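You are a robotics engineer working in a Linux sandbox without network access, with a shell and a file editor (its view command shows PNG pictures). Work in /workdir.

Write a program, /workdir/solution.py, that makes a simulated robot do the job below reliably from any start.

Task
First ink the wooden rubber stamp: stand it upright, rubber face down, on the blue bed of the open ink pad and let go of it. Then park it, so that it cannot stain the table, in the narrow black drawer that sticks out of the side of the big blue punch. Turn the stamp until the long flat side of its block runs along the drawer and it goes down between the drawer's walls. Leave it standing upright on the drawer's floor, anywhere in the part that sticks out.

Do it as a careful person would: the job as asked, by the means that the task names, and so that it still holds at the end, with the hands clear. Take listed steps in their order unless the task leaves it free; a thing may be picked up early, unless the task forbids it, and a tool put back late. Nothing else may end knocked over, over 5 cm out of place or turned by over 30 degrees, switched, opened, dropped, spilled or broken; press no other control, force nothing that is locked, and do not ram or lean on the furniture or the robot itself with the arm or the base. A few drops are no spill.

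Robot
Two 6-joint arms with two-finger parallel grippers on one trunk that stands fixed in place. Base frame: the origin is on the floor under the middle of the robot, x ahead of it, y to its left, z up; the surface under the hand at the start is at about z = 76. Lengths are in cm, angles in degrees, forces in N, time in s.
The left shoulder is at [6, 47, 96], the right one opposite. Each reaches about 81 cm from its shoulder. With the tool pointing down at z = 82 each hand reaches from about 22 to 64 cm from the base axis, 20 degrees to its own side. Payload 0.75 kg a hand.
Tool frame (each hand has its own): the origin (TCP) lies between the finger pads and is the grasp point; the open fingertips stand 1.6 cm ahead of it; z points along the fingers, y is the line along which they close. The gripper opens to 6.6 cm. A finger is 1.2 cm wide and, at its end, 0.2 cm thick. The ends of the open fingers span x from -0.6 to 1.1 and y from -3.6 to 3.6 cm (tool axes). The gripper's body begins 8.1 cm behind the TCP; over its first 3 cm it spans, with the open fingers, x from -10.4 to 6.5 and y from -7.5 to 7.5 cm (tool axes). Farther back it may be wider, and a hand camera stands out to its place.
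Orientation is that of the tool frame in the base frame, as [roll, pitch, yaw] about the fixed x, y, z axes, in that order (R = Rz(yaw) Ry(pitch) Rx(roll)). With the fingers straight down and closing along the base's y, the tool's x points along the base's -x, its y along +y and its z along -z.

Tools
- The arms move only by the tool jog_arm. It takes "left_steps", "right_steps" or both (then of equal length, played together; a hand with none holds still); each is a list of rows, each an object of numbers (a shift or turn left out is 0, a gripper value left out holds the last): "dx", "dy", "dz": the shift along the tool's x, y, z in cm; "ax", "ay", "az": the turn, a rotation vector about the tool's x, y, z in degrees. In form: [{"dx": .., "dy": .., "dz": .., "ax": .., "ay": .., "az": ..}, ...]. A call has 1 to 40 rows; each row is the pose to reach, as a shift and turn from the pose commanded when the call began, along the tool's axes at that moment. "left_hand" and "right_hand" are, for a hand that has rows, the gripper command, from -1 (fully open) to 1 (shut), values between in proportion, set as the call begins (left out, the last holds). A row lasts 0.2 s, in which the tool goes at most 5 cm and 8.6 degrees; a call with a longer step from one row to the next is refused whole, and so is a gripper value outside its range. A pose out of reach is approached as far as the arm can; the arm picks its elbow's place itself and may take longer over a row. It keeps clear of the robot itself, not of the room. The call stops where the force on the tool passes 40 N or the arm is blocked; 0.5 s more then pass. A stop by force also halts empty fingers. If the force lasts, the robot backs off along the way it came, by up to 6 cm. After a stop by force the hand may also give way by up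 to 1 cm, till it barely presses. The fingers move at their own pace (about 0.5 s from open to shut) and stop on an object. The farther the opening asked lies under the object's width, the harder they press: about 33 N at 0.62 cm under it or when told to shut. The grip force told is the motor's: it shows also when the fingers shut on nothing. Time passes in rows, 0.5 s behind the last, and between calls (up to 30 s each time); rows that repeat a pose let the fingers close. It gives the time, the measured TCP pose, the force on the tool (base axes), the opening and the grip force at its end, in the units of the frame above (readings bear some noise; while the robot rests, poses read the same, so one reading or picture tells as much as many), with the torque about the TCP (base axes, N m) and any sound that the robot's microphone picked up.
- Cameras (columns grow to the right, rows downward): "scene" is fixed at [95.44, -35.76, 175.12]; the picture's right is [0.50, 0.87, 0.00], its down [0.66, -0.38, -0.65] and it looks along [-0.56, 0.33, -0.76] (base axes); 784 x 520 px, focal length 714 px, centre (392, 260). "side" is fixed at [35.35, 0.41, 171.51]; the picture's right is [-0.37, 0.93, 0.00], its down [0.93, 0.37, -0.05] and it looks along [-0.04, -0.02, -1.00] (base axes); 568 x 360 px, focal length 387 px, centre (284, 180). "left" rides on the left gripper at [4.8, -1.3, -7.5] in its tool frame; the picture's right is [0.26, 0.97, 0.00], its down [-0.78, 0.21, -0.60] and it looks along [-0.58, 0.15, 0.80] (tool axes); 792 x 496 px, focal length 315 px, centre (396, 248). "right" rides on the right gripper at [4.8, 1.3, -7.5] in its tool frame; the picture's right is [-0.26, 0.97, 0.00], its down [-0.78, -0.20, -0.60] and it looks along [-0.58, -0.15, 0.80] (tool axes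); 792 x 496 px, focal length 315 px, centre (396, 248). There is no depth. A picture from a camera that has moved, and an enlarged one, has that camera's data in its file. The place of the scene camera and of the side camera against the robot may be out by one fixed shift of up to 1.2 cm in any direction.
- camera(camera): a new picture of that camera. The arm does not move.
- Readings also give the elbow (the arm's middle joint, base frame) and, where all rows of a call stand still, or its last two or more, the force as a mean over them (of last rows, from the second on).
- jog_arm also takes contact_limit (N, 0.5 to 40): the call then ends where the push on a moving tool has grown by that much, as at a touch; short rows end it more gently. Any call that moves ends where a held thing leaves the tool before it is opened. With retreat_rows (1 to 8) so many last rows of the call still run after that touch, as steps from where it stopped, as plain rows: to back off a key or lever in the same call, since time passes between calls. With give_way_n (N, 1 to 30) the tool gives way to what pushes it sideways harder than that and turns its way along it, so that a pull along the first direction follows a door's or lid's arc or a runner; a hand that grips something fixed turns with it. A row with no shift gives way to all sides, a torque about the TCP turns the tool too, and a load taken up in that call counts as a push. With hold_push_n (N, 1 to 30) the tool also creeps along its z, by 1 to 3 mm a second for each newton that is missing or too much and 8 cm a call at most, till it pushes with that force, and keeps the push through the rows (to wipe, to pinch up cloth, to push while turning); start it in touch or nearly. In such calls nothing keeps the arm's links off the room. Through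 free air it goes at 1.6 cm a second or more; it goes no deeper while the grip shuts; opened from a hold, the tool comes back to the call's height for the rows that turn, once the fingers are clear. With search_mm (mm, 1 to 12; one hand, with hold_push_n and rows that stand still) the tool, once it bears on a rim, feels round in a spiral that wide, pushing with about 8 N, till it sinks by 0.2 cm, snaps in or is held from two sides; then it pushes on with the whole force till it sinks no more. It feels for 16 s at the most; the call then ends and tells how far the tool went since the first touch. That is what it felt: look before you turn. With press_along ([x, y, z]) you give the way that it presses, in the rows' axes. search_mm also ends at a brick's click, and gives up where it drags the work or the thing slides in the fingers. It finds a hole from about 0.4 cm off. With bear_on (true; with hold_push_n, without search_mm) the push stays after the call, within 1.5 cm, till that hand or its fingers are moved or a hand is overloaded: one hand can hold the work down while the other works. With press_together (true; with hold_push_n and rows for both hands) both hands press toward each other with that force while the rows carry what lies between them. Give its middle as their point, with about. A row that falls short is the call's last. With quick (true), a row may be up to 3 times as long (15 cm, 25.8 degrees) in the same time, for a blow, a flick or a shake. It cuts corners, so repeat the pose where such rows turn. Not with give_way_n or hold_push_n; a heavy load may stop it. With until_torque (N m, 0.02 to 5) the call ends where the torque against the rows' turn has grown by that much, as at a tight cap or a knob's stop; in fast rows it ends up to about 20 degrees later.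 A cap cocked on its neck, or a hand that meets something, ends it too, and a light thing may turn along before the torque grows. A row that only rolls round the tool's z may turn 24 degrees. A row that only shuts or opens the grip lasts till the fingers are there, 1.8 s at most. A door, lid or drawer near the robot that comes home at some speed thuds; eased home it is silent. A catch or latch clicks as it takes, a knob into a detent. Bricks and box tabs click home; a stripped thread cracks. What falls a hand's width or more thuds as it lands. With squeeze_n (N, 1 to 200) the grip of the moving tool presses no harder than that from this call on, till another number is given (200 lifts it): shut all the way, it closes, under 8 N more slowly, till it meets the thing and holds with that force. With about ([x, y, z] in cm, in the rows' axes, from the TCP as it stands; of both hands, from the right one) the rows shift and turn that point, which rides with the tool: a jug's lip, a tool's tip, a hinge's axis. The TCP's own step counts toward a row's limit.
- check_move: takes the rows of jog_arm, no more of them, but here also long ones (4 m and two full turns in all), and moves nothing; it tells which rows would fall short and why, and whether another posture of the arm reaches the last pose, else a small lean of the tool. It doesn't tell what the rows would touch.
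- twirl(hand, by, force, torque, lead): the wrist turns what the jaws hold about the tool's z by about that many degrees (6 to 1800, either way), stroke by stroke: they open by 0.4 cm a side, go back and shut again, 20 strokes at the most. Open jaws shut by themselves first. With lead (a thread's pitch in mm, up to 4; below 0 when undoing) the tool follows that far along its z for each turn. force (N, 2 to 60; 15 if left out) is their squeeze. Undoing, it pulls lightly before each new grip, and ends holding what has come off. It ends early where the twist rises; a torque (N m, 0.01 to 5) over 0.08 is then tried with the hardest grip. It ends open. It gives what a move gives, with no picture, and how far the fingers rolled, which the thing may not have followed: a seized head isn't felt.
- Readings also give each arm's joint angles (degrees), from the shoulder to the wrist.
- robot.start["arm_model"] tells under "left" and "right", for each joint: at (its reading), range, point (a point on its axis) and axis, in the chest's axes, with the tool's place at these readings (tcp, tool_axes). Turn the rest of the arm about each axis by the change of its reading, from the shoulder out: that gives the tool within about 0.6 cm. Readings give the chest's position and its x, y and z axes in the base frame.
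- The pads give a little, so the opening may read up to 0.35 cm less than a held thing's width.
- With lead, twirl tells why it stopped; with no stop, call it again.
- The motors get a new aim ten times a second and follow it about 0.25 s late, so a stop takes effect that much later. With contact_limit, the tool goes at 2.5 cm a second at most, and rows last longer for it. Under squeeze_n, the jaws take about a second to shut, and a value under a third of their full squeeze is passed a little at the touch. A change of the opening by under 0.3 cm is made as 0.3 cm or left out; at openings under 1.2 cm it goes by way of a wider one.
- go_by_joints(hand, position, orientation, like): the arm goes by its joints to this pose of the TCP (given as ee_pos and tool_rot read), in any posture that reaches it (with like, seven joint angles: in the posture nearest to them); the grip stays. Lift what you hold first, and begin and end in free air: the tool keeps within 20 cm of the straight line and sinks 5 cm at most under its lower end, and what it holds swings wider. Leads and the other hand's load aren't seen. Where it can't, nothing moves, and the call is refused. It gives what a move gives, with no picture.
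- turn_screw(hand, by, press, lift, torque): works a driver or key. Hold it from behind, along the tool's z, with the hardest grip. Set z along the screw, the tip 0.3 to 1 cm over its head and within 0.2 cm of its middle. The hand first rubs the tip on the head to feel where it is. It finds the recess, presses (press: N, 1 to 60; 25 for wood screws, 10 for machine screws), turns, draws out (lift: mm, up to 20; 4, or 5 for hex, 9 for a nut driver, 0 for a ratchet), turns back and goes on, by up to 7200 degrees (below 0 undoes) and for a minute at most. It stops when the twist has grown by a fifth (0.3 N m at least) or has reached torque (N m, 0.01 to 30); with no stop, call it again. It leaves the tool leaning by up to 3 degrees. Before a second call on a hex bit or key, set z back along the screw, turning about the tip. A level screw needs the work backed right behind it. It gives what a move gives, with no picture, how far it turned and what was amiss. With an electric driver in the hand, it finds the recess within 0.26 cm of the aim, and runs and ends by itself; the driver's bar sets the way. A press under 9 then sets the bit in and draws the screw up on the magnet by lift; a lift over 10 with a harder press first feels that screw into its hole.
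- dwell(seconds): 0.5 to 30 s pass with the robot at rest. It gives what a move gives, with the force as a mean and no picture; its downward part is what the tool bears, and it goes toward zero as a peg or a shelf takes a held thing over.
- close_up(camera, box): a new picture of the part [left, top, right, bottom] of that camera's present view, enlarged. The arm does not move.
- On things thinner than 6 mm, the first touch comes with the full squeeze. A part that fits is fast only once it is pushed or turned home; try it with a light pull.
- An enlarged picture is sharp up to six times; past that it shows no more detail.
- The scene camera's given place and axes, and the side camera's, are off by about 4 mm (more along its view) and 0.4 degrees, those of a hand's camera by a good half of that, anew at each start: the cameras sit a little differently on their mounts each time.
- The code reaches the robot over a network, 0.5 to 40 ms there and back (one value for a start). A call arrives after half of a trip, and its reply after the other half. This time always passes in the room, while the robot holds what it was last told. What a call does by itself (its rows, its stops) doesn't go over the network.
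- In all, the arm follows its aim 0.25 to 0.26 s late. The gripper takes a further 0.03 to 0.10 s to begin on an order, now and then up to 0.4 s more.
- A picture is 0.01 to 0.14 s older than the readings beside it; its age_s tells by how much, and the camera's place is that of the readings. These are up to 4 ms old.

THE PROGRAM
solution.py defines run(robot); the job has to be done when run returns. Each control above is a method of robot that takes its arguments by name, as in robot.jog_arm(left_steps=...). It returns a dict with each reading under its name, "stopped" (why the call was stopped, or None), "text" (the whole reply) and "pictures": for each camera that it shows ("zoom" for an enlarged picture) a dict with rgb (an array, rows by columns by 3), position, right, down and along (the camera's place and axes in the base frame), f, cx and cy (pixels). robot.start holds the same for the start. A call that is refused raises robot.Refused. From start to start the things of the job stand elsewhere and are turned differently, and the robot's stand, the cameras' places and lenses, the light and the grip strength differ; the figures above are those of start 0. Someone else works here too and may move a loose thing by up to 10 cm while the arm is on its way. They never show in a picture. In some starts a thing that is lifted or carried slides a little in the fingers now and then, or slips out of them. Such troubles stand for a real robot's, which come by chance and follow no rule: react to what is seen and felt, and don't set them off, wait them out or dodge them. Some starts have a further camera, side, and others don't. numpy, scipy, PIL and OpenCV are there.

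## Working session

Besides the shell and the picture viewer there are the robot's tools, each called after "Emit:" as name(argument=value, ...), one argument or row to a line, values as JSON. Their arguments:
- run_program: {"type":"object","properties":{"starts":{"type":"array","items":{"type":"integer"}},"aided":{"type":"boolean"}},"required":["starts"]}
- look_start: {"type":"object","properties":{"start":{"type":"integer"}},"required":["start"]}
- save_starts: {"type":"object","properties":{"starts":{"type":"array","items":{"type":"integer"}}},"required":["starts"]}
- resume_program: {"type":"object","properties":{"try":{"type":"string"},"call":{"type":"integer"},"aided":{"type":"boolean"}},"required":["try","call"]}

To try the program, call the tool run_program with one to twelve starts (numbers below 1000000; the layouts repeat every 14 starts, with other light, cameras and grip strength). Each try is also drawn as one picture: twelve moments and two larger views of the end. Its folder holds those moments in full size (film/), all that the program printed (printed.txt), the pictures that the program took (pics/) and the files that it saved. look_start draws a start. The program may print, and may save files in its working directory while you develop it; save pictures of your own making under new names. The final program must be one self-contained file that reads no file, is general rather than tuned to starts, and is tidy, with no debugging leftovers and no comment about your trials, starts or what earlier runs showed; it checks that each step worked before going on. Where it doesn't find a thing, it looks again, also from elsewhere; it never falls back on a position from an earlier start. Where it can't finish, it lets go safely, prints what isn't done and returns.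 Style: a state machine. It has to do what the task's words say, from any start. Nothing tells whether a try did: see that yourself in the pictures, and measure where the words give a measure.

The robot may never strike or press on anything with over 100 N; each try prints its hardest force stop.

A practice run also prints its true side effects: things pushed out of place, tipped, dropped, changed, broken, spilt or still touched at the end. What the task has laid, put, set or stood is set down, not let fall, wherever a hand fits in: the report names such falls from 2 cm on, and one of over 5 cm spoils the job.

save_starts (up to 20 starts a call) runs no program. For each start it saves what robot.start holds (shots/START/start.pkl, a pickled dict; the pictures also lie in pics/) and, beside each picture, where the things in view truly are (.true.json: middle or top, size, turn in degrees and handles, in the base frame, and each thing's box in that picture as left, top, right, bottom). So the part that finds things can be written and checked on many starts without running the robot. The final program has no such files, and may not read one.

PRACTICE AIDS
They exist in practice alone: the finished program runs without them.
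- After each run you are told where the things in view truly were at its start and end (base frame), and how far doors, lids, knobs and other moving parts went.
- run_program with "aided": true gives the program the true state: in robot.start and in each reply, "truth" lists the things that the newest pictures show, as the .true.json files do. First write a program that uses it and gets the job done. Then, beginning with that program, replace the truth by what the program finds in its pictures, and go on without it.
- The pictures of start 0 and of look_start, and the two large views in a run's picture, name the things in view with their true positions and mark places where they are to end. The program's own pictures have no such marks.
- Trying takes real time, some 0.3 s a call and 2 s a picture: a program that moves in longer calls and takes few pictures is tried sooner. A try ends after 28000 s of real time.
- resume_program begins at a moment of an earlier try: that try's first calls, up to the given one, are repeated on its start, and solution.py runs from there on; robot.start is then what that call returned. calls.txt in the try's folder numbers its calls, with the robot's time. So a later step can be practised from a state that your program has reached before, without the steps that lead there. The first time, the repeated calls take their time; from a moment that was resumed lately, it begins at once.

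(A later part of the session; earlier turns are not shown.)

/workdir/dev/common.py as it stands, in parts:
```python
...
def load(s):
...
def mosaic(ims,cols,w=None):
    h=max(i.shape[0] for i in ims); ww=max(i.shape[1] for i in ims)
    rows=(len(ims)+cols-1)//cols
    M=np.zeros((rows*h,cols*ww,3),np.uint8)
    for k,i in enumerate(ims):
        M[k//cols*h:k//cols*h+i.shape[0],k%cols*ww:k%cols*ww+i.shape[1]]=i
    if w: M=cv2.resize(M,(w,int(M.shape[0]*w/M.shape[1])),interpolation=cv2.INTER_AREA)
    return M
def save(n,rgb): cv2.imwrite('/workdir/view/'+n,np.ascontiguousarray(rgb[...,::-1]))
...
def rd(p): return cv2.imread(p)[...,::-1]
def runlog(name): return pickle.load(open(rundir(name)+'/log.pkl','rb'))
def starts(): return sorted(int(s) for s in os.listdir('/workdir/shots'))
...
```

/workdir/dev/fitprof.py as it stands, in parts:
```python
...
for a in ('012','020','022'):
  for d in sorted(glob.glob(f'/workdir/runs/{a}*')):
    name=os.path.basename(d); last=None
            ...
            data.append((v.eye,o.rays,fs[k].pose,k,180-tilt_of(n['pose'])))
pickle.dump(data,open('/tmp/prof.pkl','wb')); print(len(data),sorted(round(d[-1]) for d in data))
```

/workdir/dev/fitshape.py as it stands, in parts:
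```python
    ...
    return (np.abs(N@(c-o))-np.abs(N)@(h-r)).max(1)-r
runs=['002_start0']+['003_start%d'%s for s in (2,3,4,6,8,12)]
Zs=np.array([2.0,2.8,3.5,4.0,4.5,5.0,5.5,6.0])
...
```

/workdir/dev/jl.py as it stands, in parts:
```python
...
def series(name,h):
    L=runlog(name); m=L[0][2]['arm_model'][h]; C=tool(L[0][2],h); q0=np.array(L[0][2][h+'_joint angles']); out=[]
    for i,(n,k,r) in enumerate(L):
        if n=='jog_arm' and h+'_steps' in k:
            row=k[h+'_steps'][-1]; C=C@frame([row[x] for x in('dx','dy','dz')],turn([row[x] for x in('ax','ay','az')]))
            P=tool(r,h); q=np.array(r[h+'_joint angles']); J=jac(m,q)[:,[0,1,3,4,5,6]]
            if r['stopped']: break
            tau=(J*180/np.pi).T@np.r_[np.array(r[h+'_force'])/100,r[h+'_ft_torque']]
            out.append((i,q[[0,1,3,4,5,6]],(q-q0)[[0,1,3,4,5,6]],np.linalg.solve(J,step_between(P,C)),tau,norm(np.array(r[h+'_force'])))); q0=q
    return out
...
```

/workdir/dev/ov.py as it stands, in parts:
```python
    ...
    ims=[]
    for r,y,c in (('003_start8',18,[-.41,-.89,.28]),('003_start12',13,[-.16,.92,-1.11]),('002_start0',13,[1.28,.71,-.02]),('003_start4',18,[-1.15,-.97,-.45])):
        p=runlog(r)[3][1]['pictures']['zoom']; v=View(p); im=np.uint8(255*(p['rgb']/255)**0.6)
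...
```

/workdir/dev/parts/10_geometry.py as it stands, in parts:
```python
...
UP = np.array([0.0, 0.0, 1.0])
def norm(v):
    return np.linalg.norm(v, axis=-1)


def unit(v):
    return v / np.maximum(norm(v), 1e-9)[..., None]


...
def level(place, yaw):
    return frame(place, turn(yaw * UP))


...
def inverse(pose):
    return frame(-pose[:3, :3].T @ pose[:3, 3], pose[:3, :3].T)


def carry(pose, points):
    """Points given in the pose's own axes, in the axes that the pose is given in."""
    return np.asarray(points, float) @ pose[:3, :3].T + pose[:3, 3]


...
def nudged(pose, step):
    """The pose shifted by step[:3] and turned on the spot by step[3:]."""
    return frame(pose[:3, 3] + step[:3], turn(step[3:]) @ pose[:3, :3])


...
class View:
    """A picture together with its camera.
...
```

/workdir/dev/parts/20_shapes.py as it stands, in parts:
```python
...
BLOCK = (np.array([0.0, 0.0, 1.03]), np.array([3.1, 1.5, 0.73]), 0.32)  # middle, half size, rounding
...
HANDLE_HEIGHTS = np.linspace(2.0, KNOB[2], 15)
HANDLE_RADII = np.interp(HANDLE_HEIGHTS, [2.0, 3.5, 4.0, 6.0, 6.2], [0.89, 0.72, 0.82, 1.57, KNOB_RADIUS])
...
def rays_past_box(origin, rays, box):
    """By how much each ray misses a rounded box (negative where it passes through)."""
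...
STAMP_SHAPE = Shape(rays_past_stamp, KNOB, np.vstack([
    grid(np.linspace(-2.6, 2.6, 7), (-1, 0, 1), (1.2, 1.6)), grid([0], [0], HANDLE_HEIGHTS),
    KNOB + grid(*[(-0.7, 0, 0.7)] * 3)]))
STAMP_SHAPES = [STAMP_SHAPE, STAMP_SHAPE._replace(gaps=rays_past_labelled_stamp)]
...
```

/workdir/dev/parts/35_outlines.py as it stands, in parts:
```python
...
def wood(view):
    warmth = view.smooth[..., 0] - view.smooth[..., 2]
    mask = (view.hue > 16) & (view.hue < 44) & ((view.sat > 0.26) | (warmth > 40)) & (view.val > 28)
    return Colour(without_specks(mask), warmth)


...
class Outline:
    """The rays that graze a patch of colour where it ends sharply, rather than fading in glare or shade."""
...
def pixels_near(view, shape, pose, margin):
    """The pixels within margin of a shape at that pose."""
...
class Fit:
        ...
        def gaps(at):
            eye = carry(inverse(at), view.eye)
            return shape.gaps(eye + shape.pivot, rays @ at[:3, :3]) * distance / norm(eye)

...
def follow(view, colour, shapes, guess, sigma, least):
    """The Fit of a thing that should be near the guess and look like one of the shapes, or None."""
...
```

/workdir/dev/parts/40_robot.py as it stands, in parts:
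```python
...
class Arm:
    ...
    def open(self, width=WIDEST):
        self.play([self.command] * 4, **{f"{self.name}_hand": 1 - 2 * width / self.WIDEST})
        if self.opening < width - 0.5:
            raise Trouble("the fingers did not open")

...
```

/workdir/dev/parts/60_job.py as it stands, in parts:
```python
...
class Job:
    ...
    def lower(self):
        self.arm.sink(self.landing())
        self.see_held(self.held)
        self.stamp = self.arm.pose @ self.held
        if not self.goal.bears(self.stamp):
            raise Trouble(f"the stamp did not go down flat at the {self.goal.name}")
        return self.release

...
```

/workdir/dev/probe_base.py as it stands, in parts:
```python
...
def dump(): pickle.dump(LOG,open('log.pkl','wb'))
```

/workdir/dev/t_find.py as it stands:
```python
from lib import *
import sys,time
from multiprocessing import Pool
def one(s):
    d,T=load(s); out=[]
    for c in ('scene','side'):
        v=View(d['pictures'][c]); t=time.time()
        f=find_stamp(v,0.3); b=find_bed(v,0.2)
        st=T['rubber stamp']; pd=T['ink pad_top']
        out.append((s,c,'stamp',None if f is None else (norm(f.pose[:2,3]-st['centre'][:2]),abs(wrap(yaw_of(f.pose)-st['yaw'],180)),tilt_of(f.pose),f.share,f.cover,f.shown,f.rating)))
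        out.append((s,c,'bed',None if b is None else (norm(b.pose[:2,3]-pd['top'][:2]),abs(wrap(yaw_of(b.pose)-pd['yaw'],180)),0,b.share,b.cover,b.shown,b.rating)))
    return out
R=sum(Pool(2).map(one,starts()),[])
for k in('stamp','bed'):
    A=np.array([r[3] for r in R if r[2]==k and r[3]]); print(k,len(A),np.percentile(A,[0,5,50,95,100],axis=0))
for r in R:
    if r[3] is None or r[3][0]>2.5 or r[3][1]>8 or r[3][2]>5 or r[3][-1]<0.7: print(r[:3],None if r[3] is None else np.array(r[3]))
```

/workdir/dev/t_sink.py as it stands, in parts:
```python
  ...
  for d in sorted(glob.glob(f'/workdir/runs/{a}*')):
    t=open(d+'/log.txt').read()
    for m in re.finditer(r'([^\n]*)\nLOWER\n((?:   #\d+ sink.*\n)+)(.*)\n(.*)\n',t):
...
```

Emit:
run_program(
  starts=[2002,2009,2010,2011,2012,2013,2014,2015],
  aided=true,
)

```text
start 2002: the program ran to its end; ended at 91 s after 70 calls; force stops 0; side effects: none; picture: runs/023_start2002/film.png
truly, at the start (base frame, cm): rubber stamp middle [39.0, -12.0, 79.9], turned -90.0 degrees; ink pad top [28.5, 0.0, 77.4], turned -9.0 degrees; punch drawer top [54.2, 18.4, 77.8], turned -90.0 degrees; sponge middle [31.0, -27.0, 77.6]; ink pad middle [29.1, 3.6, 76.8], turned -9.0 degrees; punch lever middle [60.0, 31.0, 101.9], turned to -0.0 degrees (shut 0.0, open 62.0); chad drawer middle [54.2, 16.9, 78.2], slid to 12.0 (shut 0.0, open 12.0); upper rubber roller middle [62.0, -18.0, 85.1], turned to -0.0 degrees (shut 0.0, open 360.0); coil punch middle [50.0, 31.0, 81.6], turned -90.0 degrees; lower rubber roller middle [62.0, -18.0, 80.7], turned to -0.0 degrees (shut 0.0, open 360.0); coil roller middle [64.0, -18.0, 81.6], turned -90.0 degrees; roller switch middle [70.0, -29.0, 87.9], turned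 to -13.0 degrees (shut -13.0, open 13.0)
truly, at the end (base frame, cm): rubber stamp middle [54.4, 6.4, 81.7], turned 90.0 degrees; ink pad top [28.5, 0.0, 77.4], turned -9.0 degrees; punch drawer top [54.2, 18.4, 77.8], turned -90.0 degrees; sponge middle [31.0, -27.0, 77.6]; punch lever middle [60.0, 31.0, 101.9], turned to -0.0 degrees (shut 0.0, open 62.0); coil punch middle [50.0, 31.0, 81.6], turned -90.0 degrees; binding coil middle [51.5, 70.2, 77.8], turned -93.0 degrees; shoe box middle [51.3, 72.2, 81.6], turned -93.0 degrees; chad drawer middle [54.2, 16.9, 78.2], slid to 12.0 (shut 0.0, open 12.0); roller switch middle [70.0, -29.0, 87.9], turned to -13.0 degrees (shut -13.0, open 13.0); upper rubber roller middle [62.0, -18.0, 85.1], turned to -0.0 degrees (shut 0.0, open 360.0)
truly, parts that move: punch lever turns from 0 (shut) to 62 (open) degrees: -0 at the start, -0 to -0 on the way, -0 at the end; chad drawer slides from 0 (shut) to 120 (open) mm: 120 at the start, 120 to 120 on the way, 120 at the end; upper rubber roller turns from 0 (shut) to 360 (open) degrees: -0 at the start, -0 to -0 on the way, -0 at the end; lower rubber roller turns from 0 (shut) to 360 (open) degrees: -0 at the start, -0 to -0 on the way, -0 at the end; roller switch turns from -13 (shut) to 13 (open) degrees: -13 at the start, -13 to -13 on the way, -13 at the end
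END inked True parked True {}

start 2009: the program ran to its end; ended at 92 s after 75 calls; force stops 0; side effects: none; picture: runs/023_start2009/film.png
truly, at the start (base frame, cm): rubber stamp middle [39.0, -7.0, 79.9], turned -90.0 degrees; ink pad top [26.6, 2.0, 77.4], turned -3.0 degrees; punch drawer top [54.2, 23.4, 77.8], turned -90.0 degrees; punch lever middle [60.0, 36.0, 101.9], turned to -0.0 degrees (shut 0.0, open 62.0); chad drawer middle [54.2, 21.9, 78.2], slid to 12.0 (shut 0.0, open 12.0); coil punch middle [50.0, 36.0, 81.6], turned -90.0 degrees; sponge middle [31.0, -22.0, 77.6]; ink pad middle [26.8, 5.6, 76.8], turned -3.0 degrees; upper rubber roller middle [62.0, -13.0, 85.1], turned to -0.0 degrees (shut 0.0, open 360.0); lower rubber roller middle [62.0, -13.0, 80.7], turned to -0.0 degrees (shut 0.0, open 360.0); coil roller middle [64.0, -13.0, 81.6], turned -90.0 degrees; roller switch middle [70.0, -24.0, 87.9], turned to -13.0 degrees (shut -13.0, open 13.0)
truly, at the end (base frame, cm): rubber stamp middle [54.3, 12.0, 81.7], turned 89.0 degrees; ink pad top [26.6, 2.0, 77.4], turned -3.0 degrees; punch drawer top [54.2, 23.4, 77.8], turned -90.0 degrees; punch lever middle [60.0, 36.0, 101.9], turned to -0.0 degrees (shut 0.0, open 62.0); coil punch middle [50.0, 36.0, 81.6], turned -90.0 degrees; sponge middle [31.0, -22.0, 77.6]; chad drawer middle [54.2, 21.9, 78.2], slid to 12.0 (shut 0.0, open 12.0); binding coil middle [51.5, 75.2, 77.8], turned -93.0 degrees; shoe box middle [51.3, 77.2, 81.6], turned -93.0 degrees; binding coil middle [51.1, 79.5, 77.8], turned -93.0 degrees
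truly, parts that move: punch lever turns from 0 (shut) to 62 (open) degrees: -0 at the start, -0 to -0 on the way, -0 at the end; chad drawer slides from 0 (shut) to 120 (open) mm: 120 at the start, 120 to 120 on the way, 120 at the end; upper rubber roller turns from 0 (shut) to 360 (open) degrees: -0 at the start, -0 to -0 on the way, -0 at the end; lower rubber roller turns from 0 (shut) to 360 (open) degrees: -0 at the start, -0 to -0 on the way, -0 at the end; roller switch turns from -13 (shut) to 13 (open) degrees: -13 at the start, -13 to -13 on the way, -13 at the end
END inked True parked True {}

start 2010: the program ran to its end; ended at 84 s after 75 calls; force stops 0; side effects: none; picture: runs/023_start2010/film.png
truly, at the start (base frame, cm): rubber stamp middle [39.0, -7.0, 79.9], turned -90.0 degrees; ink pad top [40.0, 10.7, 77.4], turned -150.0 degrees; punch drawer top [54.2, 23.4, 77.8], turned -90.0 degrees; sponge middle [31.0, -22.0, 77.6]; punch lever middle [60.0, 36.0, 101.9], turned to -0.0 degrees (shut 0.0, open 62.0); ink pad middle [41.8, 7.6, 76.8], turned -150.0 degrees; chad drawer middle [54.2, 21.9, 78.2], slid to 12.0 (shut 0.0, open 12.0); coil punch middle [50.0, 36.0, 81.6], turned -90.0 degrees; upper rubber roller middle [62.0, -13.0, 85.1], turned to -0.0 degrees (shut 0.0, open 360.0); lower rubber roller middle [62.0, -13.0, 80.7], turned to -0.0 degrees (shut 0.0, open 360.0); coil roller middle [64.0, -13.0, 81.6], turned -90.0 degrees; roller switch middle [70.0, -24.0, 87.9], turned to -13.0 degrees (shut -13.0, open 13.0)
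truly, at the end (base frame, cm): rubber stamp middle [54.3, 11.3, 81.7], turned -91.0 degrees; ink pad top [40.0, 10.7, 77.4], turned -150.0 degrees; punch drawer top [54.2, 23.4, 77.8], turned -90.0 degrees; coil punch middle [50.0, 36.0, 81.6], turned -90.0 degrees; punch lever middle [60.0, 36.0, 101.9], turned to -0.0 degrees (shut 0.0, open 62.0); sponge middle [31.0, -22.0, 77.6]; chad drawer middle [54.2, 21.9, 78.2], slid to 12.0 (shut 0.0, open 12.0)
truly, parts that move: punch lever turns from 0 (shut) to 62 (open) degrees: -0 at the start, -0 to -0 on the way, -0 at the end; chad drawer slides from 0 (shut) to 120 (open) mm: 120 at the start, 120 to 120 on the way, 120 at the end; upper rubber roller turns from 0 (shut) to 360 (open) degrees: -0 at the start, -0 to -0 on the way, -0 at the end; lower rubber roller turns from 0 (shut) to 360 (open) degrees: -0 at the start, -0 to -0 on the way, -0 at the end; roller switch turns from -13 (shut) to 13 (open) degrees: -13 at the start, -13 to -13 on the way, -13 at the end
END inked True parked True {}

start 2011: the program ran to its end; ended at 89 s after 76 calls; force stops 0; side effects: none; picture: runs/023_start2011/film.png
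truly, at the start (base frame, cm): rubber stamp middle [39.0, -12.0, 79.9], turned -90.0 degrees; ink pad top [31.9, -0.3, 77.4], turned 51.0 degrees; punch drawer top [54.2, 18.4, 77.8], turned -90.0 degrees; sponge middle [31.0, -27.0, 77.6]; chad drawer middle [54.2, 16.9, 78.2], slid to 12.0 (shut 0.0, open 12.0); ink pad middle [29.1, 2.0, 76.8], turned 51.0 degrees; upper rubber roller middle [62.0, -18.0, 85.1], turned to -0.0 degrees (shut 0.0, open 360.0); punch lever middle [60.0, 31.0, 101.9], turned to -0.0 degrees (shut 0.0, open 62.0); coil punch middle [50.0, 31.0, 81.6], turned -90.0 degrees; lower rubber roller middle [62.0, -18.0, 80.7], turned to -0.0 degrees (shut 0.0, open 360.0); coil roller middle [64.0, -18.0, 81.6], turned -90.0 degrees; roller switch middle [69.9, -29.0, 87.9], turned to -13.0 degrees (shut -13.0, open 13.0)
truly, at the end (base frame, cm): rubber stamp middle [53.6, 6.0, 81.7], turned -91.0 degrees; ink pad top [31.9, -0.3, 77.4], turned 51.0 degrees; punch drawer top [54.2, 18.4, 77.8], turned -90.0 degrees; sponge middle [31.0, -27.0, 77.6]; punch lever middle [60.0, 31.0, 101.9], turned to -0.0 degrees (shut 0.0, open 62.0); coil punch middle [50.0, 31.0, 81.6], turned -90.0 degrees; shoe box middle [51.3, 72.2, 81.6], turned -93.0 degrees; chad drawer middle [54.2, 16.9, 78.2], slid to 12.0 (shut 0.0, open 12.0); upper rubber roller middle [62.0, -18.0, 85.1], turned to -0.0 degrees (shut 0.0, open 360.0)
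truly, parts that move: chad drawer slides from 0 (shut) to 120 (open) mm: 120 at the start, 120 to 120 on the way, 120 at the end; upper rubber roller turns from 0 (shut) to 360 (open) degrees: -0 at the start, -0 to -0 on the way, -0 at the end; punch lever turns from 0 (shut) to 62 (open) degrees: -0 at the start, -0 to -0 on the way, -0 at the end; lower rubber roller turns from 0 (shut) to 360 (open) degrees: -0 at the start, -0 to -0 on the way, -0 at the end; roller switch turns from -13 (shut) to 13 (open) degrees: -13 at the start, -13 to -13 on the way, -13 at the end
END inked True parked True {}

start 2012: the program ran to its end; ended at 89 s after 74 calls; force stops 0; side effects: none; picture: runs/023_start2012/film.png
truly, at the start (base frame, cm): rubber stamp middle [44.0, -12.0, 79.9], turned -90.0 degrees; ink pad top [47.6, 5.2, 77.4], turned 108.0 degrees; punch drawer top [59.2, 18.4, 77.8], turned -90.0 degrees; sponge middle [36.0, -27.0, 77.6]; ink pad middle [44.1, 4.1, 76.8], turned 108.0 degrees; chad drawer middle [59.2, 16.9, 78.2], slid to 12.0 (shut 0.0, open 12.0); punch lever middle [65.0, 31.0, 101.9], turned to -0.0 degrees (shut 0.0, open 62.0); upper rubber roller middle [67.0, -18.0, 85.1], turned to -0.0 degrees (shut 0.0, open 360.0); coil punch middle [55.0, 31.0, 81.6], turned -90.0 degrees; lower rubber roller middle [67.0, -18.0, 80.7], turned to -0.0 degrees (shut 0.0, open 360.0)
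truly, at the end (base frame, cm): rubber stamp middle [59.8, 6.7, 81.7], turned -92.0 degrees; ink pad top [47.6, 5.2, 77.4], turned 108.0 degrees; punch drawer top [59.2, 18.4, 77.8], turned -90.0 degrees; sponge middle [36.0, -27.0, 77.6]; coil punch middle [55.0, 31.0, 81.6], turned -90.0 degrees; punch lever middle [65.0, 31.0, 101.9], turned to -0.0 degrees (shut 0.0, open 62.0); shoe box middle [56.3, 72.2, 81.6], turned -93.0 degrees
truly, parts that move: chad drawer slides from 0 (shut) to 120 (open) mm: 120 at the start, 120 to 120 on the way, 120 at the end; punch lever turns from 0 (shut) to 62 (open) degrees: -0 at the start, -0 to -0 on the way, -0 at the end; upper rubber roller turns from 0 (shut) to 360 (open) degrees: -0 at the start, -0 to -0 on the way, -0 at the end; lower rubber roller turns from 0 (shut) to 360 (open) degrees: -0 at the start, -0 to -0 on the way, -0 at the end; roller switch turns from -13 (shut) to 13 (open) degrees: -13 at the start, -13 to -13 on the way, -13 at the end
END inked True parked True {}

start 2013: the program ran to its end; ended at 92 s after 75 calls; force stops 0; side effects: none; picture: runs/023_start2013/film.png
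truly, at the start (base frame, cm): rubber stamp middle [39.0, -12.0, 79.9], turned -90.0 degrees; ink pad top [32.2, -1.3, 77.4], turned 28.0 degrees; punch drawer top [54.2, 18.4, 77.8], turned -90.0 degrees; ink pad middle [30.5, 1.9, 76.8], turned 28.0 degrees; sponge middle [31.0, -27.0, 77.6]; chad drawer middle [54.2, 16.9, 78.2], slid to 12.0 (shut 0.0, open 12.0); punch lever middle [60.0, 31.0, 101.9], turned to -0.0 degrees (shut 0.0, open 62.0); coil punch middle [50.0, 31.0, 81.6], turned -90.0 degrees; upper rubber roller middle [62.0, -18.0, 85.1], turned to -0.0 degrees (shut 0.0, open 360.0); lower rubber roller middle [62.0, -18.0, 80.7], turned to -0.0 degrees (shut 0.0, open 360.0); coil roller middle [64.0, -18.0, 81.6], turned -90.0 degrees; roller switch middle [69.9, -29.0, 87.9], turned to -13.0 degrees (shut -13.0, open 13.0)
truly, at the end (base frame, cm): rubber stamp middle [54.3, 6.6, 81.7], turned -90.0 degrees; ink pad top [32.2, -1.3, 77.4], turned 28.0 degrees; punch drawer top [54.2, 18.4, 77.8], turned -90.0 degrees; sponge middle [31.0, -27.0, 77.6]; punch lever middle [60.0, 31.0, 101.9], turned to -0.0 degrees (shut 0.0, open 62.0); coil punch middle [50.0, 31.0, 81.6], turned -90.0 degrees; shoe box middle [51.3, 72.2, 81.6], turned -93.0 degrees; chad drawer middle [54.2, 16.9, 78.2], slid to 12.0 (shut 0.0, open 12.0); roller switch middle [69.9, -29.0, 87.9], turned to -13.0 degrees (shut -13.0, open 13.0)
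truly, parts that move: chad drawer slides from 0 (shut) to 120 (open) mm: 120 at the start, 120 to 120 on the way, 120 at the end; punch lever turns from 0 (shut) to 62 (open) degrees: -0 at the start, -0 to -0 on the way, -0 at the end; upper rubber roller turns from 0 (shut) to 360 (open) degrees: -0 at the start, -0 to -0 on the way, -0 at the end; lower rubber roller turns from 0 (shut) to 360 (open) degrees: -0 at the start, -0 to -0 on the way, -0 at the end; roller switch turns from -13 (shut) to 13 (open) degrees: -13 at the start, -13 to -13 on the way, -13 at the end
END inked True parked True {}

start 2014: the program ran to its end; ended at 92 s after 72 calls; force stops 0; side effects: none; picture: runs/023_start2014/film.png
truly, at the start (base frame, cm): rubber stamp middle [39.0, -12.0, 79.9], turned -90.0 degrees; ink pad top [31.6, 4.0, 77.4], turned 176.0 degrees; punch drawer top [54.2, 18.4, 77.8], turned -90.0 degrees; ink pad middle [31.4, 0.4, 76.8], turned 176.0 degrees; punch lever middle [60.0, 31.0, 101.9], turned to -0.0 degrees (shut 0.0, open 62.0); sponge middle [31.0, -27.0, 77.6]; chad drawer middle [54.2, 16.9, 78.2], slid to 12.0 (shut 0.0, open 12.0); coil punch middle [50.0, 31.0, 81.6], turned -90.0 degrees; upper rubber roller middle [62.0, -18.0, 85.1], turned to -0.0 degrees (shut 0.0, open 360.0); lower rubber roller middle [62.0, -18.0, 80.7], turned to -0.0 degrees (shut 0.0, open 360.0)
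truly, at the end (base frame, cm): rubber stamp middle [54.6, 6.5, 81.7], turned 91.0 degrees; ink pad top [31.6, 4.0, 77.4], turned 176.0 degrees; punch drawer top [54.2, 18.4, 77.8], turned -90.0 degrees; sponge middle [31.0, -27.0, 77.6]; punch lever middle [60.0, 31.0, 101.9], turned to -0.0 degrees (shut 0.0, open 62.0); coil punch middle [50.0, 31.0, 81.6], turned -90.0 degrees; chad drawer middle [54.2, 16.9, 78.2], slid to 12.0 (shut 0.0, open 12.0); roller switch middle [70.0, -29.0, 87.9], turned to -13.0 degrees (shut -13.0, open 13.0)
truly, parts that move: punch lever turns from 0 (shut) to 62 (open) degrees: -0 at the start, -0 to -0 on the way, -0 at the end; chad drawer slides from 0 (shut) to 120 (open) mm: 120 at the start, 120 to 120 on the way, 120 at the end; upper rubber roller turns from 0 (shut) to 360 (open) degrees: -0 at the start, -0 to -0 on the way, -0 at the end; lower rubber roller turns from 0 (shut) to 360 (open) degrees: -0 at the start, -0 to -0 on the way, -0 at the end; roller switch turns from -13 (shut) to 13 (open) degrees: -13 at the start, -13 to -13 on the way, -13 at the end
END inked True parked True {}

start 2015: the program ran to its end; ended at 122 s after 82 calls; force stops 0; side effects: none; picture: runs/023_start2015/film.png
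truly, at the start (base frame, cm): rubber stamp middle [39.0, -7.0, 79.9], turned -90.0 degrees; ink pad top [32.0, 9.7, 77.4], turned -113.0 degrees; punch drawer top [54.2, 23.4, 77.8], turned -90.0 degrees; ink pad middle [35.3, 8.3, 76.8], turned -113.0 degrees; punch lever middle [60.0, 36.0, 101.9], turned to -0.0 degrees (shut 0.0, open 62.0); chad drawer middle [54.2, 21.9, 78.2], slid to 12.0 (shut 0.0, open 12.0); sponge middle [31.0, -22.0, 77.6]; coil punch middle [50.0, 36.0, 81.6], turned -90.0 degrees; upper rubber roller middle [62.0, -13.0, 85.1], turned to -0.0 degrees (shut 0.0, open 360.0); lower rubber roller middle [62.0, -13.0, 80.7], turned to -0.0 degrees (shut 0.0, open 360.0)
truly, at the end (base frame, cm): rubber stamp middle [54.0, 11.4, 81.7], turned -90.0 degrees; ink pad top [32.0, 9.7, 77.4], turned -113.0 degrees; punch drawer top [54.2, 23.4, 77.8], turned -90.0 degrees; punch lever middle [60.0, 36.0, 101.9], turned to -0.0 degrees (shut 0.0, open 62.0); coil punch middle [50.0, 36.0, 81.6], turned -90.0 degrees; sponge middle [31.0, -22.0, 77.6]; chad drawer middle [54.2, 21.9, 78.2], slid to 12.0 (shut 0.0, open 12.0); ink pad middle [35.3, 8.3, 76.8], turned -113.0 degrees
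truly, parts that move: punch lever turns from 0 (shut) to 62 (open) degrees: -0 at the start, -0 to -0 on the way, -0 at the end; chad drawer slides from 0 (shut) to 120 (open) mm: 120 at the start, 120 to 120 on the way, 120 at the end; upper rubber roller turns from 0 (shut) to 360 (open) degrees: -0 at the start, -0 to -0 on the way, -0 at the end; lower rubber roller turns from 0 (shut) to 360 (open) degrees: -0 at the start, -0 to -0 on the way, -0 at the end; roller switch turns from -13 (shut) to 13 (open) degrees: -13 at the start, -13 to -13 on the way, -13 at the end
END inked True parked True {}
```

```bash
cd /workdir/dev && cat > audit.py <<'EOF'
"""margins of a run: min wrist bend, max force, warnings, ratings, true poses at release"""
from lib import *
import sys,re
for a in sys.argv[1:]:
  for d in sorted(glob.glob(f'/workdir/runs/{a}*')):
    L=pickle.load(open(d+'/log.pkl','rb')); t=open(d+'/log.txt').read()
    J=np.array([r[h+'_joint angles'] for n,k,r in L if n=='jog_arm' for h in('left','right')]); F=max(norm(np.array(r[h+'_force'])) for n,k,r in L if n=='jog_arm' for h in('left','right'))
    rel=[' '.join(re.findall(r'true \[.*?, .*?, (.*?)\] \S+ (\S+)',m)[0]) for m in re.findall(r'sink[^\n]*\n([^\n]*camera[^\n]*true[^\n]*)',t)]
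    sh=[float(a)*float(b) for a,b in re.findall(r'follow .*?share (\S+) cover (\S+)',t)]
    dr=[m[0]+max(m[1].split()) for m in re.findall(r'   drawer ([TF]).*?t0.0 (.*)',t)]
    st=''.join(l[0].lower() if l[:2] in('CL','AL') else l[0] for l in t.split('\n') if re.fullmatch('[A-Z_]+',l))
    print(os.path.basename(d).replace('_start',':'),'bend %.0f-%.0f elb %.0f roll %.0f F%.0f'%(J[:,5].min(),J[:,5].max(),J[:,3].min(),np.abs(J[:,6]).max(),F),'warn',t.count('out of reach,'),'snd',t.count('STOPPED'),rel,'r%.2f'%min(sh),*dr,'' if st=='SCAcGTaLRCCAcGTaLRCW' else st)
EOF
python3 audit.py 022 023; sed -n 1,12p ../runs/023_start2015/log.txt | cut -c1-150; tail -4 ../runs/023_start2015/log.txt | cut -c1-150; awk 'NR>1{print $0}' ../runs/023_start2015/calls.txt | cut -c1-50 | sed -n '1,5p;78,82p'
```

```text
022:2002 bend -8-86 elb 50 roll 108 F29 warn 6 snd 0 ['81.3 1', '81.7 1'] r0.66 T0.64/38 T0.81/25 T0.59/69 SCAcGTaLRCCAcGTRTPSRRSRSCAcGTaLRCW
022:2003 bend 29-93 elb 63 roll 98 F24 warn 0 snd 0 ['81.3 0', '81.8 1'] r0.80 T0.71/69 T0.71/33 T0.65/74 
022:2004 bend 24-92 elb 54 roll 110 F29 warn 0 snd 0 ['81.3 2', '81.8 2'] r0.85 T0.69/64 T0.81/19 T0.81/21 T0.69/66 
022:2005 bend 29-94 elb 67 roll 98 F22 warn 0 snd 0 ['81.3 2', '81.7 0'] r0.85 T0.64/56 T0.68/21 T0.60/67 
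022:2006 bend 24-86 elb 68 roll 94 F25 warn 0 snd 0 ['82.4 2', '81.7 1'] r0.89 T0.63/52 T0.73/38 T0.68/76 SCAcCAcGTaLRCCAcGTaLRCW
022:2007 bend 25-85 elb 66 roll 106 F22 warn 0 snd 0 ['81.3 0', '81.7 0'] r0.72 T0.60/70 T0.61/28 T0.60/72 
022:2008 bend 33-78 elb 114 roll 104 F18 warn 0 snd 0 ['81.4 2', '81.8 4'] r0.74 T0.73/69 T0.76/64 T0.73/81 
023:2002 bend 35-86 elb 70 roll 105 F25 warn 0 snd 0 ['81.3 1', '81.8 6'] r0.68 T0.59/69 T0.63/31 T0.61/73 
023:2009 bend 32-96 elb 58 roll 63 F26 warn 0 snd 0 ['81.3 1', '81.9 5'] r0.73 T0.66/69 T0.69/54 T0.67/90 
023:2010 bend 26-86 elb 63 roll 118 F26 warn 0 snd 0 ['81.3 0', '81.7 1'] r0.58 T0.64/59 T0.69/40 T0.70/81 
023:2011 bend 28-78 elb 60 roll 104 F23 warn 0 snd 0 ['81.3 2', '81.7 1'] r0.88 T0.69/58 T0.75/22 T0.73/26 T0.62/80 
023:2012 bend 28-91 elb 53 roll 111 F28 warn 0 snd 0 ['81.3 0', '81.7 0'] r0.85 T0.65/60 T0.66/22 T0.59/68 
023:2013 bend 23-92 elb 56 roll 59 F32 warn 0 snd 0 ['81.4 3', '81.7 0'] r0.87 T0.62/57 T0.71/32 T0.71/30 T0.69/83 
023:2014 bend 32-95 elb 59 roll 99 F25 warn 0 snd 0 ['81.3 1', '81.7 1'] r0.68 T0.63/54 T0.70/29 T0.69/27 T0.66/71 
023:2015 bend 33-96 elb 64 roll 95 F24 warn 0 snd 0 ['81.3 0', '81.7 1'] r0.84 T0.71/64 T0.66/36 T0.69/74 
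SURVEY
   #1 camera scene true [39.0, -7.0, 79.9] -90.0 0 pad [32.0, 9.7, 77.4] -113.0
   find_stamp [39.05 -7.31 76.  ] y-89 t0.0 share 1.00 cover 1.00 shown 1.00 doubt [0.03 0.04 0.   0.   0.   1.26]
   find_bed [31.92  9.44 77.4 ] y67 t0.0 share 1.00 cover 1.00 shown 1.00 doubt [0.03 0.03 0.   0.   0.   0.52]
   drawer_around [54.28 17.73 76.  ] y-89 t0.0 0.83 41
   drawer_around [40.63 -7.7  76.  ] y-127 t0.0 0.46 89
   drawer_around [45.34  7.92 76.  ] y2 t0.0 0.29 135
   drawer_around [24.29 12.39 76.  ] y177 t0.0 0.31 98
   #2 camera side true [39.0, -7.0, 79.9] -90.0 0 pad [32.0, 9.7, 77.4] -113.0
   drawer_around [53.35 17.38 76.  ] y-90 t0.0 0.50 121
   drawer_around [56.59 54.28 76.  ] y180 t0.0 0.44 53
   drawer_around [46.92 16.24 76.  ] y-48 t0.0 0.37 109
   find_stamp None
   #82 camera side true [54.0, 11.4, 81.7] -90.0 0 pad [32.0, 9.7, 77.4] -113.0
   find_stamp [53.24 10.84 77.28] y89 t0.0 share 1.00 cover 1.00 shown 1.00 doubt [0.04 0.04 0.   0.   0.   1.51]
END inked True parked True {}
2 3.3 s camera
3 9.3 s jog_arm
4 12.4 s jog_arm
5 12.4 s camera
6 15.5 s close_up
79 114.2 s camera
80 118.9 s jog_arm
81 118.9 s camera
82 121.8 s camera
```

```bash
cd /workdir/dev && export OMP_NUM_THREADS=1 OPENBLAS_NUM_THREADS=1; sed -i "s/for c in ('scene','side'):/for c in [c for c in ('scene','side') if c in d['pictures']]:/" t_find.py; (timeout 2400 python3 t_find.py > /tmp/find.txt 2>&1; timeout 3000 python3 t_false.py > /tmp/false.txt 2>&1) > /dev/null 2>&1 &
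sleep 1; echo started
```

```text
started
```

```bash
cd /workdir/dev && sed -n '13,/CHOOSE/p' ../runs/023_start2015/log.txt | cut -c1-70; python3 - <<'EOF'
from lib import *
L=runlog('023_start2015')
save('b.png',mosaic([np.uint8(L[1][2]['pictures']['scene']['rgb']),np.uint8(L[2][2]['pictures']['side']['rgb'])],2,1300))
EOF
python3 cl.py 023_start2002 023_start2009 | cut -c1-250
```

```text
   drawer_around [ 28.8  -28.05  76.  ] y82 t0.0 0.38 136
   #5 camera scene true [39.0, -7.0, 79.9] -90.0 0 pad [32.0, 9.7, 77.
   drawer_around [54.23 17.68 76.  ] y-89 t0.0 0.77 41
   drawer_around [40.75 -7.87 76.  ] y-128 t0.0 0.42 89
   drawer_around [45.31  8.06 76.  ] y2 t0.0 0.28 135
   drawer_around [ 31.42 -26.28  76.  ] y90 t0.0 0.46 137
   #6 close_up scene true [39.0, -7.0, 79.9] -90.0 0 pad [32.0, 9.7, 7
   drawer_around [40.67 -7.67 76.  ] y-121 t0.0 0.36 86
   drawer_around [23.06 -8.7  76.  ] y90 t0.0 0.17 133
   drawer_around [19.19  4.89 76.  ] y90 t0.0 0.20 132
   drawer_around [44.17 -0.26 76.  ] y-117 t0.0 0.32 65
   #7 close_up scene true [39.0, -7.0, 79.9] -90.0 0 pad [32.0, 9.7, 7
   drawer_around [42.99 -4.76 76.  ] y-126 t0.0 0.37 78
   drawer_around [ 52.92 -34.91  76.  ] y1 t0.0 0.20 71
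   drawer_around [ 31.46 -26.34  76.  ] y90 t0.0 0.36 137
   drawer_around [ 31.92 -12.52  76.  ] y-93 t0.0 0.42 57
   #8 close_up scene true [39.0, -7.0, 79.9] -90.0 0 pad [32.0, 9.7, 7
   drawer_around [15.6  19.53 76.  ] y0 t0.0 0.22 73
   drawer_around [19.27 -6.4  76.  ] y90 t0.0 0.19 133
   drawer_around [18.24 28.29 76.  ] y-90 t0.0 0.18 72
   #9 close_up scene true [39.0, -7.0, 79.9] -90.0 0 pad [32.0, 9.7, 7
   drawer_around [54.23 17.7  76.  ] y-89 t0.0 0.77 41
   drawer_around [ 72.01 -20.78  76.  ] y90 t0.0 0.31 90
   drawer_around [40.93 -7.35 76.  ] y-120 t0.0 0.33 71
   drawer_around [65.79  4.69 76.  ] y157 t0.0 0.21 94
   #10 close_up scene true [39.0, -7.0, 79.9] -90.0 0 pad [32.0, 9.7, 
   drawer_around [54.19 10.2  76.  ] y89 t0.0 0.33 62
   drawer_around [19.34 -6.45 76.  ] y91 t0.0 0.21 95
   drawer_around [21.28  4.09 76.  ] y90 t0.0 0.18 128
   drawer_around [35.05 -2.47 76.  ] y66 t0.0 0.28 111
   #11 camera side true [39.0, -7.0, 79.9] -90.0 0 pad [32.0, 9.7, 77.
   drawer_around [53.33 17.48 76.  ] y-89 t0.0 0.73 121
CHOOSE
== 023_start2002

SURVEY #1[39.0,-12.0,79.9]y-90t0
CHOOSE l7.6 r0.4 | plan right 0.4 heading -40 lean 15 APPROACH CLOSE_IN
GRASP held [ 0.25 -0. -0.2 ] axis [-0.24 0. -0.97] open 2.75 TRANSFER ALIGN #17[33.8,-7.7,83.9]y-8t2 #19[28.5,0.3,83.5]y-8t2 LOWER #30[28.6,0.4,81.3]y-9t1
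RELEASE CHECK #33[28.6,0.4,81.3]y-9t0
CHOOSE l6.4 r14.0 | plan left 6.4 heading -110 lean 35 APPROACH CLOSE_IN
GRASP #43[28.8,0.3,81.3]y-9t0 held [ 0.05 0.01 -0.38] axis [-0.63 0.02 -0.78] open 2.67 TRANSFER ALIGN #47[49.2,6.9,85.6]y90t1 #49[54.0,6.1,85.3]y92t4 LOWER #64[54.1,6.4,81.8]y91t6
RELEASE CHECK #67[54.4,6.4,81.7]y90t0 WITHDRAW
== 023_start2009

SURVEY #1[39.0,-7.0,79.9]y-90t0
CHOOSE l3.0 r0.6 | plan right 0.6 heading 30 lean 15 APPROACH CLOSE_IN
GRASP #13[39.1,-6.9,79.9]y-90t0 held [ 0.35 -0.05 -0.61] axis [-0.23 -0.01 -0.97] open 2.65 TRANSFER ALIGN #18[30.1,1.7,83.7]y-5t0 #21[26.5,2.2,84.0]y-3t2
LOWER #34[26.6,2.3,81.3]y-3t1 RELEASE CHECK #37[26.6,2.3,81.3]y-3t0
CHOOSE l5.1 r56.8 | plan left 5.1 heading -100 lean 25 APPROACH CLOSE_IN
GRASP #49[26.4,2.2,81.3]y-3t0 held [ 0.12 0.01 -0.43] axis [-0.41 0.01 -0.91] open 2.68 TRANSFER ALIGN #53[51.8,12.0,85.5]y94t11 #55[54.2,12.0,85.5]y88t4
LOWER #69[54.3,12.2,81.9]y89t5 RELEASE CHECK #72[54.3,12.0,81.7]y89t0 WITHDRAW
```

View /workdir/view/b.png

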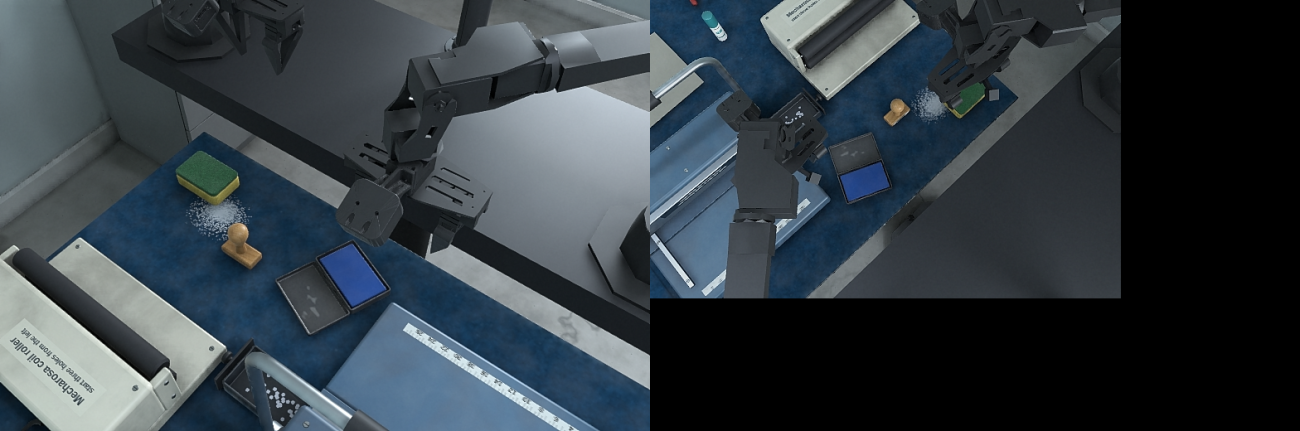

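```bash
cd /workdir/dev && cat > fitprof2.py <<'EOF'
from lib import *
from scipy.optimize import least_squares
from scipy.sparse import lil_matrix
data=pickle.load(open('/tmp/prof.pkl','rb'))
zooms=[]
for r in ['002_start0']+['003_start%d'%s for s in (2,3,4,6,8,12)]:
    L=runlog(r); d,T=load(r.split('start')[1])
    for i in ((1,) if r[2]=='2' else (1,4)):
        v=View(L[i][1]['pictures']['zoom']); t=T['rubber stamp']; g=level(np.array(t['centre'])-3.9*UP,t['yaw'])
        fs=[follow(v,wood(v),[s],g,[1.5,1.5,0,0,0,3],-9) for s in STAMP_SHAPES]; k=int(fs[1].rating>fs[0].rating)
        o=Outline(v,wood(v),wood(v).mask&pixels_near(v,STAMP_SHAPE,fs[k].pose,.6)); zooms.append((v.eye,o.rays,fs[k].pose,k,-1))
pickle.dump(data+zooms,open('/tmp/prof2.pkl','wb'))
import sys
im=np.full((900,1000,3),255,np.uint8)
for eye,rays,P,k,lean in data+zooms:
    o=carry(inverse(P),eye); d=rays@P[:3,:3]
    blk=rays_past_box(o,d,BLOCK)
    for di in d[blk>0.3][::2]:
        z=np.linspace(1.5,8.2,200); p=o+di*((z-o[2])/di[2])[:,None]; r=norm(p[:,:2])
        pts=np.c_[r*120+(500 if lean<0 else 0),(8.4-z)*120]; pts=pts[r<3]
        if len(pts)>1: cv2.polylines(im,[np.int32(pts*16)],False,(150,150,150),1,cv2.LINE_AA,4)
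for x in (0,500):
  for z,r in zip(HANDLE_HEIGHTS,HANDLE_RADII): cv2.ellipse(im,(x,int((8.4-z)*120)),(int(r*120),)*2,0,-90,90,(255,0,0),1)
  for z in range(2,9): cv2.putText(im,str(z),(x+400,int((8.4-z)*120)),0,.6,(0,0,0))
save('b.png',im)
EOF
export OMP_NUM_THREADS=1 OPENBLAS_NUM_THREADS=1; python3 fitprof2.py
```

```text
(no output)
```

View /workdir/view/b.png

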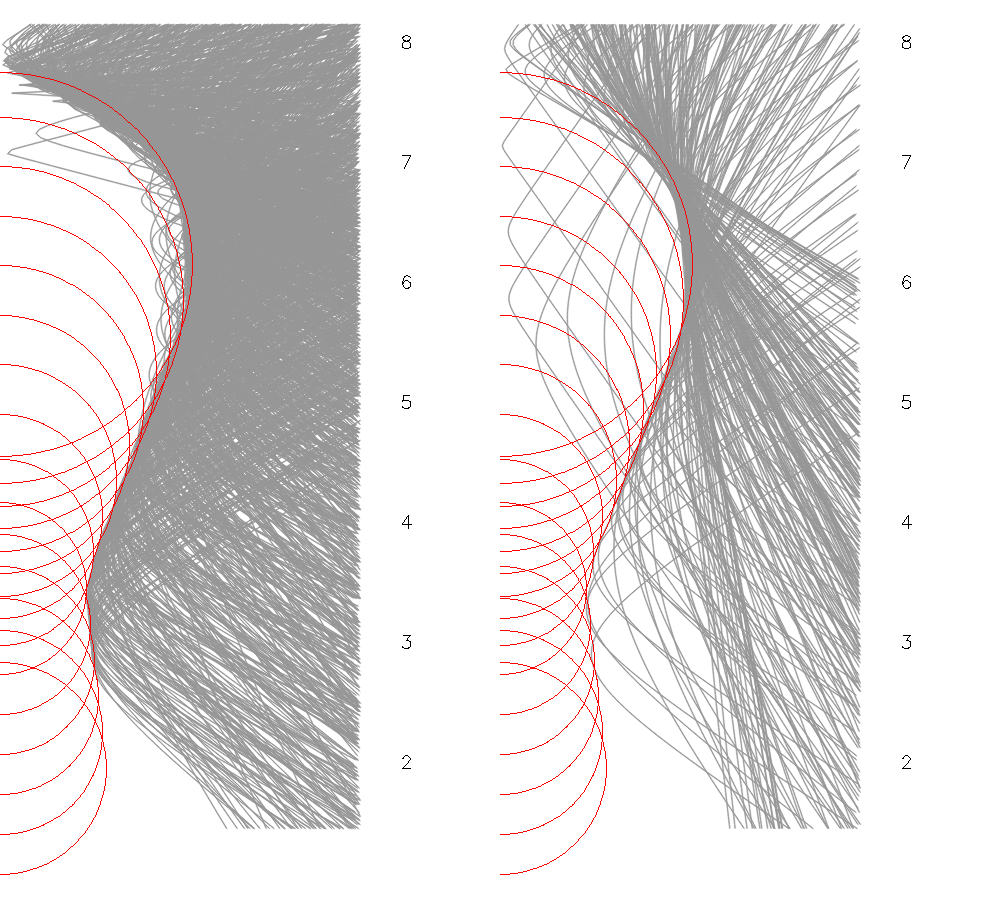

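```bash
cd /workdir/dev && cat > fitprof3.py <<'EOF'
from lib import *
from scipy.optimize import least_squares
data=pickle.load(open('/tmp/prof2.pkl','rb'))
Z=np.array([1.8,2.7,3.45,4.2,4.95,5.7,6.3,6.9,7.35,7.8]); H=np.arange(1.8,7.81,0.15)
def handle(o,d,R):
    r=np.interp(H,Z,R); side=unit(np.cross(d,UP)); up=np.cross(side,d)
    u=(side@o)[:,None]; v=up@(H[:,None]*UP-o).T; b=np.hypot(r*d[:,2:],0.08)
    k0=np.hypot(u/r,v/b); k1=np.hypot(u/r**2,v/b**2)
    return (k0*(k0-1)/k1).min(1)
def gap(e,rays,P,k,s):
    o=carry(inverse(P),e); d=rays@P[:3,:3]
    g=np.minimum(handle(o,d,np.r_[s[:9],.08]),rays_past_box(o,d,(s[9]*UP,np.r_[3.1,s[10:12]],s[12])))
    m=[1,np.copysign(1,o[1]),1]
    return np.maximum(g,-rays_past_box(o*m,d*m,(np.r_[0,s[10],s[13]],np.r_[s[14],.02,.67],.02))) if k and abs(o[1])>2 else g
def res(x):
    out=[]
    for (e,rays,P,k,l),c in zip(data,x[15:].reshape(-1,6)):
        out+=[gap(e,rays,nudged(P,c),k,x[:15]),c*([.01,.01,.1,.1,.1,.001] if l<0 else [.03,.03,.03,.003,.003,.001])]
    return np.concatenate(out)
x=np.r_[.85,.78,.72,.95,1.25,1.5,1.55,1.4,.75,1.03,1.5,.73,.32,.8,2.5,np.zeros(6*len(data))]
S=np.zeros((len(res(x)),len(x)),bool); S[:,:15]=1; i=0
for j,d in enumerate(data): S[i:i+len(d[1])+6,15+6*j:21+6*j]=1; i+=len(d[1])+6
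old=np.concatenate([STAMP_SHAPES[k].gaps(carry(inverse(P),e),r@P[:3,:3]) for e,r,P,k,l in data]); print('old',np.percentile(np.abs(old),[50,80,95])*100)
s=least_squares(res,x,loss='cauchy',f_scale=0.04,max_nfev=40,jac_sparsity=S,x_scale=np.r_[np.ones(15),np.tile([1,1,1,10,10,10],len(data))]); np.set_printoptions(precision=3); print(s.x[:15],np.percentile(np.abs(s.fun),[50,80,95])*100)
np.set_printoptions(precision=1); o=np.argsort([d[-1] for d in data]); print(np.array([d[-1] for d in data])[o]); print(norm(s.x[15:].reshape(-1,6)[o,3:5]))
EOF
export OMP_NUM_THREADS=1 OPENBLAS_NUM_THREADS=1; time timeout 550 python3 fitprof3.py; cat /tmp/find.txt
```

```text
old [ 1.36  3.42 10.84]
[0.833 0.808 0.709 0.962 1.253 1.546 1.579 1.457 0.998 1.046 1.505 0.706 0.311 0.787 2.502] [0.954 2.242 7.228]
[-1.  -1.  -1.  -1.  -1.  -1.  -1.  -1.  -1.  -1.  -1.  -1.  -1.   0.5 15.  15.1 15.1 15.3 15.4 20.  21.2 25.1 25.1 25.2 25.2 25.5 25.6 30.3 30.7 30.8 34.9 35.  35.1 35.3 35.7 40.  40.5 40.5 41.
 41.1 45.  45.4 45.7 46.1]
[0.4 0.1 0.3 0.3 0.1 0.3 0.6 0.3 0.5 0.3 0.1 0.2 0.2 0.2 0.3 0.2 0.1 0.2 0.3 0.  0.1 0.  0.1 0.1 0.1 0.  0.1 0.  0.2 0.1 0.  0.1 0.  0.  0.1 0.1 0.1 0.  0.1 0.  0.  0.1 0.  0.1]
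stamp 200 [[  0.04   0.01   0.     0.77   0.8    1.     0.62]
 [  0.26   0.05   0.     0.95   0.98   1.     0.95]
 [  0.73   0.55   0.     1.     1.     1.     1.  ]
 [  1.55   5.5    0.     1.     1.     1.     1.  ]
 [  3.81  85.82 114.08   1.     1.     1.     1.  ]]
bed 200 [[0.04 0.   0.   0.65 0.6  1.   0.39]
 [0.24 0.05 0.   0.87 0.97 1.   0.85]
 [0.73 0.29 0.   1.   1.   1.   1.  ]
 [1.37 0.86 0.   1.   1.   1.   1.  ]
 [2.1  1.95 0.   1.   1.   1.   1.  ]]
(20, 'scene', 'stamp') [ 1.45 30.79 92.37  0.81  0.95  1.    0.77]
(26, 'scene', 'bed') [0.76 0.27 0.   0.7  0.72 1.   0.51]
(32, 'side', 'bed') [0.7  0.42 0.   0.83 0.84 1.   0.69]
(51, 'scene', 'stamp') [  3.81  85.82 114.08   0.78   0.88   1.     0.69]
(52, 'side', 'stamp') [0.69 0.97 0.   0.77 0.8  1.   0.62]
(58, 'scene', 'bed') [1.53 1.2  0.   0.65 0.6  1.   0.39]
(63, 'side', 'stamp') [0.9  9.56 0.   0.84 0.96 1.   0.81]
(66, 'scene', 'stamp') [ 1.22  0.7  70.19  0.92  0.92  1.    0.85]
(70, 'side', 'stamp') [0.17 8.12 0.   1.   1.   1.   1.  ]
(90, 'side', 'stamp') [0.52 9.1  0.   1.   1.   1.   1.  ]
(118, 'scene', 'stamp') [ 2.03 34.77 94.15  0.88  0.93  1.    0.82]
real	0m44.506s
user	0m26.909s
sys	0m0.080s
```

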